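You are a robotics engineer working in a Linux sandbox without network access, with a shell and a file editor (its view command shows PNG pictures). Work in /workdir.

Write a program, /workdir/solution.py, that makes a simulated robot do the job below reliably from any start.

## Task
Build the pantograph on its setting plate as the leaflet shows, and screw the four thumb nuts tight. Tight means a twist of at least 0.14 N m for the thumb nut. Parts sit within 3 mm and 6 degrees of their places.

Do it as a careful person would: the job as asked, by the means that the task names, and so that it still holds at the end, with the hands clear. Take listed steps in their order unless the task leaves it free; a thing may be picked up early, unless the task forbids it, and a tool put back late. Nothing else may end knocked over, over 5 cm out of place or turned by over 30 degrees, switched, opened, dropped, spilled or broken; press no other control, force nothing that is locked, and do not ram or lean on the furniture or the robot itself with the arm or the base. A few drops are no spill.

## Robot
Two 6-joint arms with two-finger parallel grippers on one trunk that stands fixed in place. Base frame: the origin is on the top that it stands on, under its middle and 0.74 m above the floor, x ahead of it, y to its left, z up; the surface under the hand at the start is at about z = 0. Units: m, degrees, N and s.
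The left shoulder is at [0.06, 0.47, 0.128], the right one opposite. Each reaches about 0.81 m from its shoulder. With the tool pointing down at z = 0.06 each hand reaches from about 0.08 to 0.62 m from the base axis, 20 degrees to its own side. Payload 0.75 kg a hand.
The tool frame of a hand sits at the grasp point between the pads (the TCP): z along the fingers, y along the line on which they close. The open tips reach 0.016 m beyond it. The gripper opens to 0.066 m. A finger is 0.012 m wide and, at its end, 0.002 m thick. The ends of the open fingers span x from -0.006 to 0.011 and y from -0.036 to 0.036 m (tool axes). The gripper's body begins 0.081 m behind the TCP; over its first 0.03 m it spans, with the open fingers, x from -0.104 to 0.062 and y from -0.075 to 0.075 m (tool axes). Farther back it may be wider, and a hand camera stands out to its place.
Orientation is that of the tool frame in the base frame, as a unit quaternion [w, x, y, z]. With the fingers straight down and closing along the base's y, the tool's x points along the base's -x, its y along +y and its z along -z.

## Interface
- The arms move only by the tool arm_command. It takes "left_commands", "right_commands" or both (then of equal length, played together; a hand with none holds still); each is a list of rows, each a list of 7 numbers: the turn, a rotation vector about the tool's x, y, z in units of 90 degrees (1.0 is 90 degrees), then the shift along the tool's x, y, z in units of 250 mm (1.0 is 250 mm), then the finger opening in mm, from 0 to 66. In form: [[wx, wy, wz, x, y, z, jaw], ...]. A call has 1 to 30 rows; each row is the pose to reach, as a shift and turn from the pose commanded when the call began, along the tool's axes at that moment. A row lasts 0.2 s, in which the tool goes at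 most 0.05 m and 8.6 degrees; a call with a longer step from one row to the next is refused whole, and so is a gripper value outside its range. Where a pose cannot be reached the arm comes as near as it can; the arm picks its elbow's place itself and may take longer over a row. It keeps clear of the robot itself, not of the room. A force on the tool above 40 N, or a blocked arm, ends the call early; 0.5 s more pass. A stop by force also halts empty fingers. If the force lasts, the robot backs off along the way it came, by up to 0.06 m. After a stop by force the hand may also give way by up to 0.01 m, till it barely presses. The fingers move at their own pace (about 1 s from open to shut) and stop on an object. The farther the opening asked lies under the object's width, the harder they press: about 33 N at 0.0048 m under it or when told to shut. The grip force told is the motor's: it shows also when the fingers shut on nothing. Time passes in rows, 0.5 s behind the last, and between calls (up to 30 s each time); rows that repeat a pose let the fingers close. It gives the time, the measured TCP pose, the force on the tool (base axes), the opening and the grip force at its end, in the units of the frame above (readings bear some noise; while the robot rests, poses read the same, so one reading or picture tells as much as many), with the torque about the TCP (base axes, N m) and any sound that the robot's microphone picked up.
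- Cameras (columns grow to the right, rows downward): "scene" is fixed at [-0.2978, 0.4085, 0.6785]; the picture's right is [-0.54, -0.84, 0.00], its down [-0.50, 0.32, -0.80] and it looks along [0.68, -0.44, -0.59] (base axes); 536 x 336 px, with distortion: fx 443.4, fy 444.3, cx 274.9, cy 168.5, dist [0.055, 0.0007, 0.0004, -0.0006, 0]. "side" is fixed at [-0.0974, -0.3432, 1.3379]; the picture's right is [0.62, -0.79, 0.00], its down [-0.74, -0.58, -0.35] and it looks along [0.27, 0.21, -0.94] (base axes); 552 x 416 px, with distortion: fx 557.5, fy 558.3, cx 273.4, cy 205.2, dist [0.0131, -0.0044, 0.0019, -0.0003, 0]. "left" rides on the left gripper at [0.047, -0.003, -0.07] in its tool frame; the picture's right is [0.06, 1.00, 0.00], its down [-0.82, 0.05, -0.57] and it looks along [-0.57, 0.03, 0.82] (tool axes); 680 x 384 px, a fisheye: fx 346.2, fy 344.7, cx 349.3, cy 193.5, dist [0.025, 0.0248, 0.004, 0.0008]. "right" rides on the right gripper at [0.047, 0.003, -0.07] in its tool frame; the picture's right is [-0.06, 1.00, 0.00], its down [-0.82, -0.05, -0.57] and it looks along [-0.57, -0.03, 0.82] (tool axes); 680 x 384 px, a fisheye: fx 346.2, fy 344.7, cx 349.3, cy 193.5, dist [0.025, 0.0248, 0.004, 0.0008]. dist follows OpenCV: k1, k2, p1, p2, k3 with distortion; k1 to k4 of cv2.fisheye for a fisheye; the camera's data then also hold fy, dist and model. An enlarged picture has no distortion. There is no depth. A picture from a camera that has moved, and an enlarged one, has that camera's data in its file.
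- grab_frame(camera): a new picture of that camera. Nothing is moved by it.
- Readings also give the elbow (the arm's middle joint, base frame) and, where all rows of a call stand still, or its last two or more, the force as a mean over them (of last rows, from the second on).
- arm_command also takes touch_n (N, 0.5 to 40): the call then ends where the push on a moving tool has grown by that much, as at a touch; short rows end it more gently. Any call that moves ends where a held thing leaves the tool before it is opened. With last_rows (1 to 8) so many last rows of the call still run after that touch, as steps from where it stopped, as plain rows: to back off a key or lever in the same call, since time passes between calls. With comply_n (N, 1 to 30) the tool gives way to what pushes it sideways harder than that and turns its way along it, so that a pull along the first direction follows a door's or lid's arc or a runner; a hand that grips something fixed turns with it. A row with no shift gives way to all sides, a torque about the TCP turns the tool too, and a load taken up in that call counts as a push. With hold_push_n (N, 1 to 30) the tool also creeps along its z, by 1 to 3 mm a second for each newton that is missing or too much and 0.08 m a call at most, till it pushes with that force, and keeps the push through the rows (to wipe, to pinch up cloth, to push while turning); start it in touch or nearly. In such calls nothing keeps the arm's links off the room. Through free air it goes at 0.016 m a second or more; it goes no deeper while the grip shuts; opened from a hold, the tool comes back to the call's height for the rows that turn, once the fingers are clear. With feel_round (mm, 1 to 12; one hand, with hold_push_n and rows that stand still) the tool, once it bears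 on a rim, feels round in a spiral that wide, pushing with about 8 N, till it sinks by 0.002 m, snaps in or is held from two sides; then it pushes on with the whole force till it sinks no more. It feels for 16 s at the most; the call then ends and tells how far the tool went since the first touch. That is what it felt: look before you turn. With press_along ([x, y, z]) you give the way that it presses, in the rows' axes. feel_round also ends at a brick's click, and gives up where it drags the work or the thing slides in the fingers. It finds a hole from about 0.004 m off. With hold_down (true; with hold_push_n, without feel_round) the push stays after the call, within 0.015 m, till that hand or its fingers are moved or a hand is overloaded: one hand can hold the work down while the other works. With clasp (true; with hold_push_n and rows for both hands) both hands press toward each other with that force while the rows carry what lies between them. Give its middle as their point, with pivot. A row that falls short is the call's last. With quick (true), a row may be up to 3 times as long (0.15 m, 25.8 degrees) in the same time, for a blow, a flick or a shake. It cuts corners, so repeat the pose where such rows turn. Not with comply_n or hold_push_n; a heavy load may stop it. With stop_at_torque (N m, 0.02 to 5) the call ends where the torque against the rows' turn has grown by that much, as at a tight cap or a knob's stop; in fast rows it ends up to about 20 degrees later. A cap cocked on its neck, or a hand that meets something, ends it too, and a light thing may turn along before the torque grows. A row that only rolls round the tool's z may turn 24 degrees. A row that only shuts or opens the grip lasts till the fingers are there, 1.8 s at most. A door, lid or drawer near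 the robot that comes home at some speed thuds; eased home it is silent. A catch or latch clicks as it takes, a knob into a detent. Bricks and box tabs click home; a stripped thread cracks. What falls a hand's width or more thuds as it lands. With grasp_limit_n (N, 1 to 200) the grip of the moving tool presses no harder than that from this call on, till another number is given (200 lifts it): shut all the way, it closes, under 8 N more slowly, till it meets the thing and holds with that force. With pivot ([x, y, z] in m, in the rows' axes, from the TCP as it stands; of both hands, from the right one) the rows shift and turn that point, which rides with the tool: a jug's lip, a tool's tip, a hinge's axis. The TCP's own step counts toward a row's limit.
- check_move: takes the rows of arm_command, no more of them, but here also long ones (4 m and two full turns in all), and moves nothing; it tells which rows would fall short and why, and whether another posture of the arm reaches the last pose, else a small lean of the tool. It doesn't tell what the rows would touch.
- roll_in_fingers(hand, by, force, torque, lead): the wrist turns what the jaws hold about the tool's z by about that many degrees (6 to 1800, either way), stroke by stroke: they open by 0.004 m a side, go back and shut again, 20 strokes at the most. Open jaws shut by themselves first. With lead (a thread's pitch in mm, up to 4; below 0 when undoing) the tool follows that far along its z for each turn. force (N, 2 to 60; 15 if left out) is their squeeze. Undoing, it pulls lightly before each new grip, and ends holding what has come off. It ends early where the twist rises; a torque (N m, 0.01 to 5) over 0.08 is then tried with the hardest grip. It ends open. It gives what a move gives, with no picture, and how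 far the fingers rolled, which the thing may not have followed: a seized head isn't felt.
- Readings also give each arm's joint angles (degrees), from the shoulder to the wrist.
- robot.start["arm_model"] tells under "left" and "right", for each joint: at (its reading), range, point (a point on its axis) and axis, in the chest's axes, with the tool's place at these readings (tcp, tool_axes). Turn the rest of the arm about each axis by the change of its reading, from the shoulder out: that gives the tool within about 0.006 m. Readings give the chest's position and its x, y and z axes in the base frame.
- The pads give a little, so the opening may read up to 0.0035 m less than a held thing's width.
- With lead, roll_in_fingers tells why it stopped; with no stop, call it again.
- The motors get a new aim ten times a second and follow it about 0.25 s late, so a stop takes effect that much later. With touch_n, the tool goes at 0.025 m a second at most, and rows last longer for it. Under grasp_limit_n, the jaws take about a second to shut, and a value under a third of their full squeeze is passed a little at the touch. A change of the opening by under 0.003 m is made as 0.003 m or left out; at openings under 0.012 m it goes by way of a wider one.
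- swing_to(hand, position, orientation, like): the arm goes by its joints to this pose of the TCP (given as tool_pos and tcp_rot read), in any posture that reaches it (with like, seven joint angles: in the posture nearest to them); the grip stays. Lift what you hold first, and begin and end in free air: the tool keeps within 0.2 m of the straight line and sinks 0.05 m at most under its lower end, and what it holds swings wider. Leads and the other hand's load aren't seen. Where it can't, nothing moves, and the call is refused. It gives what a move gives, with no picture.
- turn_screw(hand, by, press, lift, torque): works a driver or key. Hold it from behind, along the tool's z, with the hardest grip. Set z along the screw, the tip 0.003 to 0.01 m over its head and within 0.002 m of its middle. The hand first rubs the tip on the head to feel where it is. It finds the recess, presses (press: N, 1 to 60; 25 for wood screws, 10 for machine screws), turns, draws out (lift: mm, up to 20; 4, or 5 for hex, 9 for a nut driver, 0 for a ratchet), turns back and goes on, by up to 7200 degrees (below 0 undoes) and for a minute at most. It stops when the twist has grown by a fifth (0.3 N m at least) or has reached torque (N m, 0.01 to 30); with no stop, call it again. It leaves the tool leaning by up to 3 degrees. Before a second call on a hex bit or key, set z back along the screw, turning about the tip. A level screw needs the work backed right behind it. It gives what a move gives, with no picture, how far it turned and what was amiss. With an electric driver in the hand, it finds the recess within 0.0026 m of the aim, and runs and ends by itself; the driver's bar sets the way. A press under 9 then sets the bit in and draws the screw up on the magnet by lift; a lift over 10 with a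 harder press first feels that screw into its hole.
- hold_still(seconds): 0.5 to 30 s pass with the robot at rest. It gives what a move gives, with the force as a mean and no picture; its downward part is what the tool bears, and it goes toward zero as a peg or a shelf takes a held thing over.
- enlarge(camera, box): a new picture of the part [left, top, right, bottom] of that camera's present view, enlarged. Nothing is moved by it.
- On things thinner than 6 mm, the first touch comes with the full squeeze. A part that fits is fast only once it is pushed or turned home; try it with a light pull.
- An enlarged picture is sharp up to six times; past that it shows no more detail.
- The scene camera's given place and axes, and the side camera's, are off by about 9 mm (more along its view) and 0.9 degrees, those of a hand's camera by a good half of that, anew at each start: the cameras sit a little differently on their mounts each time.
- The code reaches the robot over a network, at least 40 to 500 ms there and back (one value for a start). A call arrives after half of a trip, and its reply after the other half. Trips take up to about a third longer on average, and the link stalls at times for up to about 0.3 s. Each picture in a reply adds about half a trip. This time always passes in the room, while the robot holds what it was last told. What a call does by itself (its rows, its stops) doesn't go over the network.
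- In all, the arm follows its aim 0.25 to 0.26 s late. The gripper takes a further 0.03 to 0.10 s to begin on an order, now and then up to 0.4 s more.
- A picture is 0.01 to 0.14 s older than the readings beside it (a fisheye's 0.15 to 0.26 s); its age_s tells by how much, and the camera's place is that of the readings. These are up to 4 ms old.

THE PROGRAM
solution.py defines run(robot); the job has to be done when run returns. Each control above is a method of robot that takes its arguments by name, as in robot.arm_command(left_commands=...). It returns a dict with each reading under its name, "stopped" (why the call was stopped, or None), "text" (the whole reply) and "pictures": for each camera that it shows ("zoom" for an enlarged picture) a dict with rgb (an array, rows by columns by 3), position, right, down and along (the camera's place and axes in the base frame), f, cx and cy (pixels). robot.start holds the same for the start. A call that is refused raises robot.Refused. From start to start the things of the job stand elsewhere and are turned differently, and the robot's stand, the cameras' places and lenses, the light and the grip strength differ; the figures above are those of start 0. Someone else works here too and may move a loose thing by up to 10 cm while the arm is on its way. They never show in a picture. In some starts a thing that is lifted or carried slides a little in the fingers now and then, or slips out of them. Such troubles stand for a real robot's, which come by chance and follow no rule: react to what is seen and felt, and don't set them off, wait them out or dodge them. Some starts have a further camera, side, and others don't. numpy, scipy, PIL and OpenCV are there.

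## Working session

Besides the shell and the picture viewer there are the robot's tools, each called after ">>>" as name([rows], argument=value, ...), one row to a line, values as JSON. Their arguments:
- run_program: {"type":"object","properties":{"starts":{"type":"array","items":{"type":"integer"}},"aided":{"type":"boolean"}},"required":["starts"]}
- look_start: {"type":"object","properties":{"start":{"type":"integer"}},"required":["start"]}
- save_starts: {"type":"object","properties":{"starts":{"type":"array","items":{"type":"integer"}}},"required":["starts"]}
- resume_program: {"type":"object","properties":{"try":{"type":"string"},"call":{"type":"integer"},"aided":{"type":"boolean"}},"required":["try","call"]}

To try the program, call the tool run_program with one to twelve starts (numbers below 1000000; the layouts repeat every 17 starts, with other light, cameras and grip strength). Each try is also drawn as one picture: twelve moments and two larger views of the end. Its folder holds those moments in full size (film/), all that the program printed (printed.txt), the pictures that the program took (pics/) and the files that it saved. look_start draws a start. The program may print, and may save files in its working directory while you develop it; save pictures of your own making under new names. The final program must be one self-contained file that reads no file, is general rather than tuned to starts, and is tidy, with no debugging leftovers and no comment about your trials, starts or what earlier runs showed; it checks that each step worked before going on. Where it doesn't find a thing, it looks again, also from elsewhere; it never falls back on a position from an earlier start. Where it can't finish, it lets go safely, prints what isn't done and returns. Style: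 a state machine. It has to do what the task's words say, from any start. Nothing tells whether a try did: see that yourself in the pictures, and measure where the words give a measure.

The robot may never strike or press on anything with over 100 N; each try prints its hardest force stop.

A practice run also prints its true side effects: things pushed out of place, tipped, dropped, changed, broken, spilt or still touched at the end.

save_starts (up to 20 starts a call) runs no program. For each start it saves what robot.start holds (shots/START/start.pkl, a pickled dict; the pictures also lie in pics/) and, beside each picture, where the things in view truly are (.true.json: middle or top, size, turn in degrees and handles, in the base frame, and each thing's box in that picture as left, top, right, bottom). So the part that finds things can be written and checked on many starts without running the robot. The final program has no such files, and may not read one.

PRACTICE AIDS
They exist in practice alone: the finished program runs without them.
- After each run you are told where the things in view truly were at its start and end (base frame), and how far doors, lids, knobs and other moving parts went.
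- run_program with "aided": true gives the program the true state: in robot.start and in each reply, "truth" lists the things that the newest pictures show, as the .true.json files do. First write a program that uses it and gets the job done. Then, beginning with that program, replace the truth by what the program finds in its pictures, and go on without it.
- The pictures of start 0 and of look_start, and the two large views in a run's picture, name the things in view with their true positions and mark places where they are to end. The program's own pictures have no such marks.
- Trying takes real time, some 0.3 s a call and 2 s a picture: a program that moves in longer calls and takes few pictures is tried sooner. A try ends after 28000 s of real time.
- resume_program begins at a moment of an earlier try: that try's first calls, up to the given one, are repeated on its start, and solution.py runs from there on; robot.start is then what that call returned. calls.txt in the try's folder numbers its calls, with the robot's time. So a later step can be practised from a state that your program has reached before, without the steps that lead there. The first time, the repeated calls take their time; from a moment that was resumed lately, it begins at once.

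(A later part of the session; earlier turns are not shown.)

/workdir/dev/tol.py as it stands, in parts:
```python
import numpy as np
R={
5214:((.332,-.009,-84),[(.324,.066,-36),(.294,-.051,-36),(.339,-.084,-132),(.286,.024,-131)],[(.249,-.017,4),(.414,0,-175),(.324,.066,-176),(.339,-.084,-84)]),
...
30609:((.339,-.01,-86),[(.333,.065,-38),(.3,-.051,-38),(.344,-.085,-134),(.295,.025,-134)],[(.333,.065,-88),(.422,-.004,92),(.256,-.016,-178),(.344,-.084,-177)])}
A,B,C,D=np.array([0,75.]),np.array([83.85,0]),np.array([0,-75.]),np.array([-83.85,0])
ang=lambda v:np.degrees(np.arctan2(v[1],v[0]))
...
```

>>> run_program(starts=[52125,54019,55900,57784,59678,61571])

```text
start 52125: the program ran to its end; ended at 1516 s after 1074 calls; force stops 0; side effects: none; picture: runs/066_start52125/film.png
truly, at the start (base frame, m): long bar middle [0.324, 0.316, 0.035], turned 3.0 degrees; short bar middle [0.328, 0.221, 0.035], turned 3.0 degrees; pencil bar middle [0.314, 0.268, 0.043], turned 3.0 degrees; short bar middle [0.322, 0.364, 0.035], turned 3.0 degrees; joint post middle [0.435, -0.392, 0.028], turned 90.0 degrees; joint post middle [0.199, -0.061, 0.028], turned 101.0 degrees; joint post middle [0.368, -0.337, 0.028], turned 115.0 degrees; joint post middle [0.419, -0.27, 0.028], turned 174.0 degrees; thumb nut middle [0.295, -0.384, 0.015], turned -36.0 degrees; thumb nut middle [0.158, -0.3, 0.006], turned 147.0 degrees; thumb nut middle [0.509, -0.264, 0.008], turned -67.0 degrees; thumb nut middle [0.354, -0.45, 0.006], turned 159.0 degrees; setting plate middle [0.338, -0.013, 0.026], turned -87.0 degrees; pantograph board middle [0.338, -0.013, 0.016], turned -87.0 degrees; pantograph leaflet middle [0.604, 0.007, 0.133], turned -87.0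 degrees
truly, at the end (base frame, m): long bar middle [0.335, 0.062, 0.035], turned -39.0 degrees; short bar middle [0.298, -0.053, 0.034], turned -40.0 degrees; pencil bar middle [0.341, -0.088, 0.05], turned -136.0 degrees; short bar middle [0.295, 0.022, 0.041], turned -135.0 degrees; joint post middle [0.342, -0.088, 0.034], turned 91.0 degrees; joint post middle [0.422, -0.009, 0.034], turned 91.0 degrees; joint post middle [0.335, 0.062, 0.034], turned -180.0 degrees; joint post middle [0.255, -0.016, 0.034], turned -180.0 degrees; thumb nut middle [0.255, -0.016, 0.051], turned 10.0 degrees; thumb nut middle [0.342, -0.088, 0.051], turned 138.0 degrees; thumb nut middle [0.335, 0.062, 0.051], turned -37.0 degrees; thumb nut middle [0.422, -0.009, 0.051], turned -97.0 degrees
The pantograph is built and its nuts are tight.

start 54019: the program ran to its end; ended at 1811 s after 1091 calls; force stops 0; side effects: none; picture: runs/066_start54019/film.png
truly, at the start (base frame, m): long bar middle [0.373, 0.336, 0.035], turned -5.0 degrees; short bar middle [0.365, 0.241, 0.035], turned -5.0 degrees; pencil bar middle [0.434, 0.275, 0.041], turned -5.0 degrees; short bar middle [0.378, 0.384, 0.035], turned -5.0 degrees; joint post middle [0.249, -0.425, 0.011], turned 10.0 degrees; joint post middle [0.252, -0.188, 0.028], turned -133.0 degrees; joint post middle [0.428, -0.402, 0.028], turned 95.0 degrees; joint post middle [0.453, -0.356, 0.028], turned -25.0 degrees; thumb nut middle [0.133, -0.3, 0.006], turned 21.0 degrees; thumb nut middle [0.217, -0.289, 0.015], turned 75.0 degrees; thumb nut middle [0.171, -0.142, 0.01], turned -63.0 degrees; thumb nut middle [0.183, -0.2, 0.015], turned 153.0 degrees; setting plate middle [0.343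, 0.007, 0.026], turned -95.0 degrees; pantograph board middle [0.343, 0.007, 0.016], turned -95.0 degrees; pantograph leaflet middle [0.61, -0.005, 0.133], turned -94.0 degrees
truly, at the end (base frame, m): long bar middle [0.35, 0.082, 0.035], turned -48.0 degrees; short bar middle [0.298, -0.026, 0.034], turned -47.0 degrees; pencil bar middle [0.336, -0.068, 0.05], turned -143.0 degrees; short bar middle [0.305, 0.049, 0.041], turned -143.0 degrees; joint post middle [0.336, -0.067, 0.034], turned 83.0 degrees; joint post middle [0.35, 0.083, 0.034], turned -97.0 degrees; joint post middle [0.426, 0.0, 0.034], turned 173.0 degrees; joint post middle [0.26, 0.016, 0.034], turned -7.0 degrees; thumb nut middle [0.35, 0.083, 0.051], turned 123.0 degrees; thumb nut middle [0.336, -0.067, 0.051], turned 75.0 degrees; thumb nut middle [0.26, 0.016, 0.051], turned -146.0 degrees; thumb nut middle [0.426, 0.0, 0.051], turned 146.0 degrees
verify: the nut D does not sit in its place
The pantograph is built and its nuts are tight.

start 55900: the program ran to its end; ended at 1933 s after 1127 calls; force stops 0; side effects: none; picture: runs/066_start55900/film.png
truly, at the start (base frame, m): long bar middle [0.345, 0.355, 0.035], turned 0.0 degrees; short bar middle [0.345, 0.26, 0.035], turned 0.0 degrees; pencil bar middle [0.333, 0.307, 0.043], turned 0.0 degrees; short bar middle [0.345, 0.403, 0.035], turned 0.0 degrees; joint post middle [0.483, -0.381, 0.028], turned 151.0 degrees; joint post middle [0.167, -0.167, 0.011], turned 178.0 degrees; joint post middle [0.168, -0.112, 0.011], turned 73.0 degrees; joint post middle [0.293, -0.374, 0.028], turned -71.0 degrees; thumb nut middle [0.19, -0.33, 0.01], turned 129.0 degrees; thumb nut middle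 [0.19, -0.28, 0.009], turned -120.0 degrees; thumb nut middle [0.483, -0.288, 0.015], turned -22.0 degrees; thumb nut middle [0.398, -0.384, 0.015], turned -176.0 degrees; setting plate middle [0.347, 0.025, 0.026], turned -90.0 degrees; pantograph board middle [0.347, 0.025, 0.016], turned -90.0 degrees; pantograph leaflet middle [0.618, 0.02, 0.133], turned -90.0 degrees
truly, at the end (base frame, m): long bar middle [0.347, 0.1, 0.035], turned -42.0 degrees; short bar middle [0.305, -0.013, 0.034], turned -42.0 degrees; pencil bar middle [0.347, -0.051, 0.05], turned -138.0 degrees; short bar middle [0.305, 0.063, 0.041], turned -138.0 degrees; joint post middle [0.347, 0.1, 0.034], turned -92.0 degrees; joint post middle [0.347, -0.05, 0.034], turned -91.0 degrees; joint post middle [0.264, 0.025, 0.034], turned -92.0 degrees; joint post middle [0.43, 0.026, 0.034], turned -1.0 degrees; thumb nut middle [0.43, 0.026, 0.051], turned 66.0 degrees; thumb nut middle [0.264, 0.025, 0.051], turned 174.0 degrees; thumb nut middle [0.347, -0.05, 0.051], turned 5.0 degrees; thumb nut middle [0.347, 0.1, 0.051], turned -118.0 degrees
The pantograph is built and its nuts are tight.

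start 57784: the program ran to its end; ended at 1920 s after 1101 calls; force stops 0; side effects: none; picture: runs/066_start57784/film.png
truly, at the start (base frame, m): long bar middle [0.371, 0.296, 0.035], turned -4.0 degrees; short bar middle [0.365, 0.201, 0.035], turned -4.0 degrees; pencil bar middle [0.356, 0.249, 0.043], turned -4.0 degrees; short bar middle [0.374, 0.344, 0.035], turned -4.0 degrees; joint post middle [0.332, -0.354, 0.028], turned 119.0 degrees; joint post middle [0.401, -0.478, 0.011], turned 156.0 degrees; joint post middle [0.261, -0.251, 0.028], turned -21.0 degrees; joint post middle [0.38, -0.384, 0.028], turned -125.0 degrees; thumb nut middle [0.17, -0.375, 0.01], turned 27.0 degrees; thumb nut middle [0.19, -0.284, 0.015], turned 45.0 degrees; thumb nut middle [0.469, -0.392, 0.015], turned 122.0 degrees; thumb nut middle [0.448, -0.343, 0.015], turned -59.0 degrees; setting plate middle [0.35, -0.034, 0.026], turned -94.0 degrees; pantograph board middle [0.35, -0.034, 0.016], turned -94.0 degrees; pantograph leaflet middle [0.625, -0.135, 0.133], turned -94.0 degrees
truly, at the end (base frame, m): long bar middle [0.354, 0.042, 0.035], turned -46.0 degrees; short bar middle [0.306, -0.069, 0.034], turned -46.0 degrees; pencil bar middle [0.345, -0.109, 0.05], turned -142.0 degrees; short bar middle [0.311, 0.007, 0.041], turned -141.0 degrees; joint post middle [0.355, 0.042, 0.034], turned 174.0 degrees; joint post middle [0.267, -0.028, 0.034], turned -96.0 degrees; joint post middle [0.433, -0.039, 0.034], turned -6.0 degrees; joint post middle [0.345, -0.108, 0.034], turned -96.0 degrees; thumb nut middle [0.267, -0.028, 0.051], turned 173.0 degrees; thumb nut middle [0.345, -0.108, 0.051], turned 41.0 degrees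; thumb nut middle [0.355, 0.042, 0.051], turned 172.0 degrees; thumb nut middle [0.433, -0.039, 0.051], turned -24.0 degrees
pick: the right arm stopped: stopped in row 4 (right hand): the held thing left the tool; the commanded pose is now the measured one
The pantograph is built and its nuts are tight.

start 59678: the program ran to its end; ended at 1518 s after 1028 calls; force stops 0; side effects: none; picture: runs/066_start59678/film.png
truly, at the start (base frame, m): long bar middle [0.328, 0.295, 0.035], turned 2.0 degrees; short bar middle [0.332, 0.2, 0.035], turned 2.0 degrees; pencil bar middle [0.318, 0.247, 0.043], turned 2.0 degrees; short bar middle [0.326, 0.343, 0.035], turned 2.0 degrees; joint post middle [0.533, -0.276, 0.011], turned 17.0 degrees; joint post middle [0.416, -0.324, 0.028], turned 26.0 degrees; joint post middle [0.438, -0.43, 0.028], turned 65.0 degrees; joint post middle [0.214, -0.444, 0.028], turned -146.0 degrees; thumb nut middle [0.225, -0.377, 0.015], turned 28.0 degrees; thumb nut middle [0.329, -0.357, 0.015], turned -150.0 degrees; thumb nut middle [0.389, -0.393, 0.015], turned 167.0 degrees; thumb nut middle [0.339, -0.272, 0.015], turned -96.0 degrees; setting plate middle [0.342, -0.034, 0.026], turned -88.0 degrees; pantograph board middle [0.342, -0.034, 0.016], turned -88.0 degrees; pantograph leaflet middle [0.621, 0.007, 0.133], turned -89.0 degrees
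truly, at the end (base frame, m): long bar middle [0.34, 0.041, 0.035], turned -40.0 degrees; short bar middle [0.302, -0.074, 0.034], turned -40.0 degrees; pencil bar middle [0.345, -0.11, 0.05], turned -136.0 degrees; short bar middle [0.299, 0.002, 0.041], turned -135.0 degrees; joint post middle [0.259, -0.037, 0.034], turned -179.0 degrees; joint post middle [0.425, -0.031, 0.034], turned 92.0 degrees; joint post middle [0.339, 0.041, 0.034], turned -180.0 degrees; joint post middle [0.345, -0.109, 0.034], turned -88.0 degrees; thumb nut middle [0.345, -0.109, 0.051], turned 58.0 degrees; thumb nut middle [0.259, -0.037, 0.051], turned -93.0 degrees; thumb nut middle [0.339, 0.041, 0.051], turned -138.0 degrees; thumb nut middle [0.425, -0.031, 0.051], turned -85.0 degrees
The pantograph is built and its nuts are tight.

start 61571: the program ran to its end; ended at 1818 s after 1047 calls; force stops 0; side effects: none; picture: runs/066_start61571/film.png
truly, at the start (base frame, m): long bar middle [0.355, 0.348, 0.035], turned -2.0 degrees; short bar middle [0.352, 0.253, 0.035], turned -2.0 degrees; pencil bar middle [0.298, 0.313, 0.043], turned 0.0 degrees; short bar middle [0.357, 0.396, 0.035], turned -2.0 degrees; joint post middle [0.205, 0.107, 0.028], turned 26.0 degrees; joint post middle [0.443, -0.36, 0.028], turned 109.0 degrees; joint post middle [0.342, -0.196, 0.028], turned -140.0 degrees; joint post middle [0.425, -0.287, 0.028], turned -144.0 degrees; thumb nut middle [0.263, -0.27, 0.015], turned -103.0 degrees; thumb nut middle [0.275, -0.341, 0.015], turned -82.0 degrees; thumb nut middle [0.367, -0.356, 0.015], turned 86.0 degrees; thumb nut middle [0.295, -0.214, 0.015], turned 61.0 degrees; setting plate middle [0.343,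 0.018, 0.026], turned -92.0 degrees; pantograph board middle [0.343, 0.018, 0.016], turned -92.0 degrees; pantograph leaflet middle [0.613, -0.038, 0.133], turned -90.0 degrees
truly, at the end (base frame, m): long bar middle [0.346, 0.093, 0.035], turned -44.0 degrees; short bar middle [0.3, -0.018, 0.034], turned -44.0 degrees; pencil bar middle [0.34, -0.057, 0.05], turned -140.0 degrees; short bar middle [0.303, 0.057, 0.041], turned -140.0 degrees; joint post middle [0.427, 0.016, 0.034], turned -4.0 degrees; joint post middle [0.26, 0.022, 0.034], turned 176.0 degrees; joint post middle [0.346, 0.094, 0.034], turned -94.0 degrees; joint post middle [0.341, -0.056, 0.034], turned -94.0 degrees; thumb nut middle [0.427, 0.016, 0.051], turned -94.0 degrees; thumb nut middle [0.341, -0.056, 0.051], turned -57.0 degrees; thumb nut middle [0.26, 0.022, 0.051], turned 140.0 degrees; thumb nut middle [0.346, 0.094, 0.051], turned 77.0 degrees
The pantograph is built and its nuts are tight.
```

```bash
cd /workdir && cmp solution.py old/final_v2.py && echo final-unchanged && python3 - <<'E'
import re
src=open('dev/tol.py').read()
R='''R={
40800:((.366,-.044,-83),[(.357,.03,-35),(.329,-.087,-35),(.375,-.12,-131),(.32,-.012,49)],[(.283,-.054,-175),(.449,-.034,5),(.357,.03,95),(.375,-.119,-175)]),
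42692:((.327,.036,-89),[(.327,.111,-41),(.287,-.002,-41),(.329,-.039,-137),(.286,.073,-138)],[(.327,.112,-1),(.245,.036,0),(.411,.038,89),(.329,-.038,89)]),
44585:((.338,-.043,-90),[(.338,.032,-42),(.297,-.082,-42),(.339,-.119,-138),(.296,-.006,43)],[(.339,-.118,-92),(.422,-.042,-92),(.338,.032,-2),(.255,-.043,-92)]),
46476:((.285,-.076,-83),[(.277,-.002,-35),(.248,-.119,-35),(.294,-.152,-131),(.239,-.044,-131)],[(.294,-.151,-175),(.276,-.002,-85),(.368,-.067,-175),(.203,-.086,5)]),
50248:((.348,-.024,-93),[(.353,.05,-45),(.305,-.06,-45),(.344,-.1,-141),(.309,.016,-142)],[(.352,.051,85),(.344,-.099,85),(.431,-.029,-5),(.265,-.02,85)]),
52125:((.338,-.013,-87),[(.335,.062,-39),(.298,-.053,-40),(.341,-.088,-136),(.295,.022,-135)],[(.342,-.088,91),(.422,-.009,91),(.335,.062,-180),(.255,-.016,-180)]),
54019:((.343,.007,-95),[(.35,.082,-48),(.298,-.026,-47),(.336,-.068,-143),(.305,.049,-143)],[(.336,-.067,83),(.35,.083,-97),(.426,0,173),(.26,.016,-7)]),
55900:((.347,.025,-90),[(.347,.1,-42),(.305,-.013,-42),(.347,-.051,-138),(.305,.063,-138)],[(.347,.1,-92),(.347,-.05,-91),(.264,.025,-92),(.43,.026,-1)]),
57784:((.35,-.034,-94),[(.354,.042,-46),(.306,-.069,-46),(.345,-.109,-142),(.311,.007,-141)],[(.355,.042,174),(.267,-.028,-96),(.433,-.039,-6),(.345,-.108,-96)]),
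59678:((.342,-.034,-88),[(.34,.041,-40),(.302,-.074,-40),(.345,-.11,-136),(.299,.002,-135)],[(.259,-.037,-179),(.425,-.031,92),(.339,.041,-180),(.345,-.109,-88)]),
61571:((.343,.018,-92),[(.346,.093,-44),(.3,-.018,-44),(.34,-.057,-140),(.303,.057,-140)],[(.427,.016,-4),(.26,.022,176),(.346,.094,-94),(.341,-.056,-94)])}
'''
exec('import numpy as np\n'+R+src[src.index('A,B,C,D='):])
import cv2,glob
ims=[]
for d in sorted(glob.glob('runs/061_*')+glob.glob('runs/066_*')):
    im=cv2.resize(cv2.imread(sorted(glob.glob(d+'/film/*.png'))[-1]),(400,251),interpolation=cv2.INTER_AREA); cv2.putText(im,d[14:],(5,18),0,.6,(0,0,255),2); ims.append(im)
cv2.imwrite('ends.png',np.vstack([np.hstack(ims[i:i+4]) for i in (0,4,8)]))
E
```

```text
final-unchanged
40800 bars max mm/deg [1.6 0.2] posts [0.6 2. ]
42692 bars max mm/deg [1.6 0.8] posts [2.3 2. ]
44585 bars max mm/deg [1.8 1.2] posts [1. 2.]
46476 bars max mm/deg [1.6 0.2] posts [1.2 2. ]
50248 bars max mm/deg [1.4 0.8] posts [1. 2.]
52125 bars max mm/deg [0.9 1.2] posts [1.6 3. ]
54019 bars max mm/deg [1.1 1.2] posts [1.8 2. ]
55900 bars max mm/deg [1.  0.2] posts [1.3 2. ]
57784 bars max mm/deg [1.7 1.2] posts [1.2 2. ]
59678 bars max mm/deg [1.2 1.2] posts [0.8 2. ]
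61571 bars max mm/deg [0.6 0.2] posts [1.3 2. ]
```

View /workdir/ends.png

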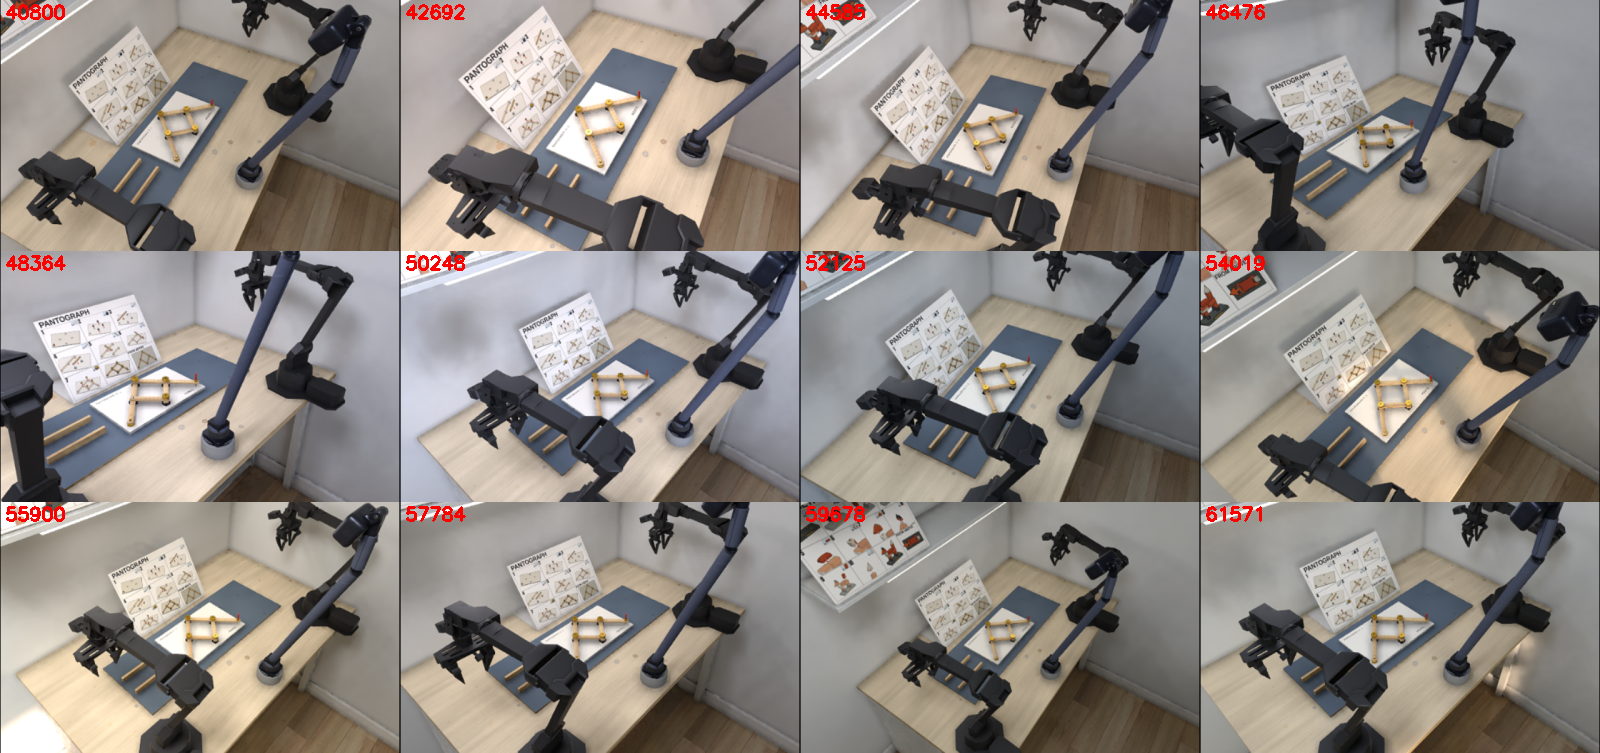

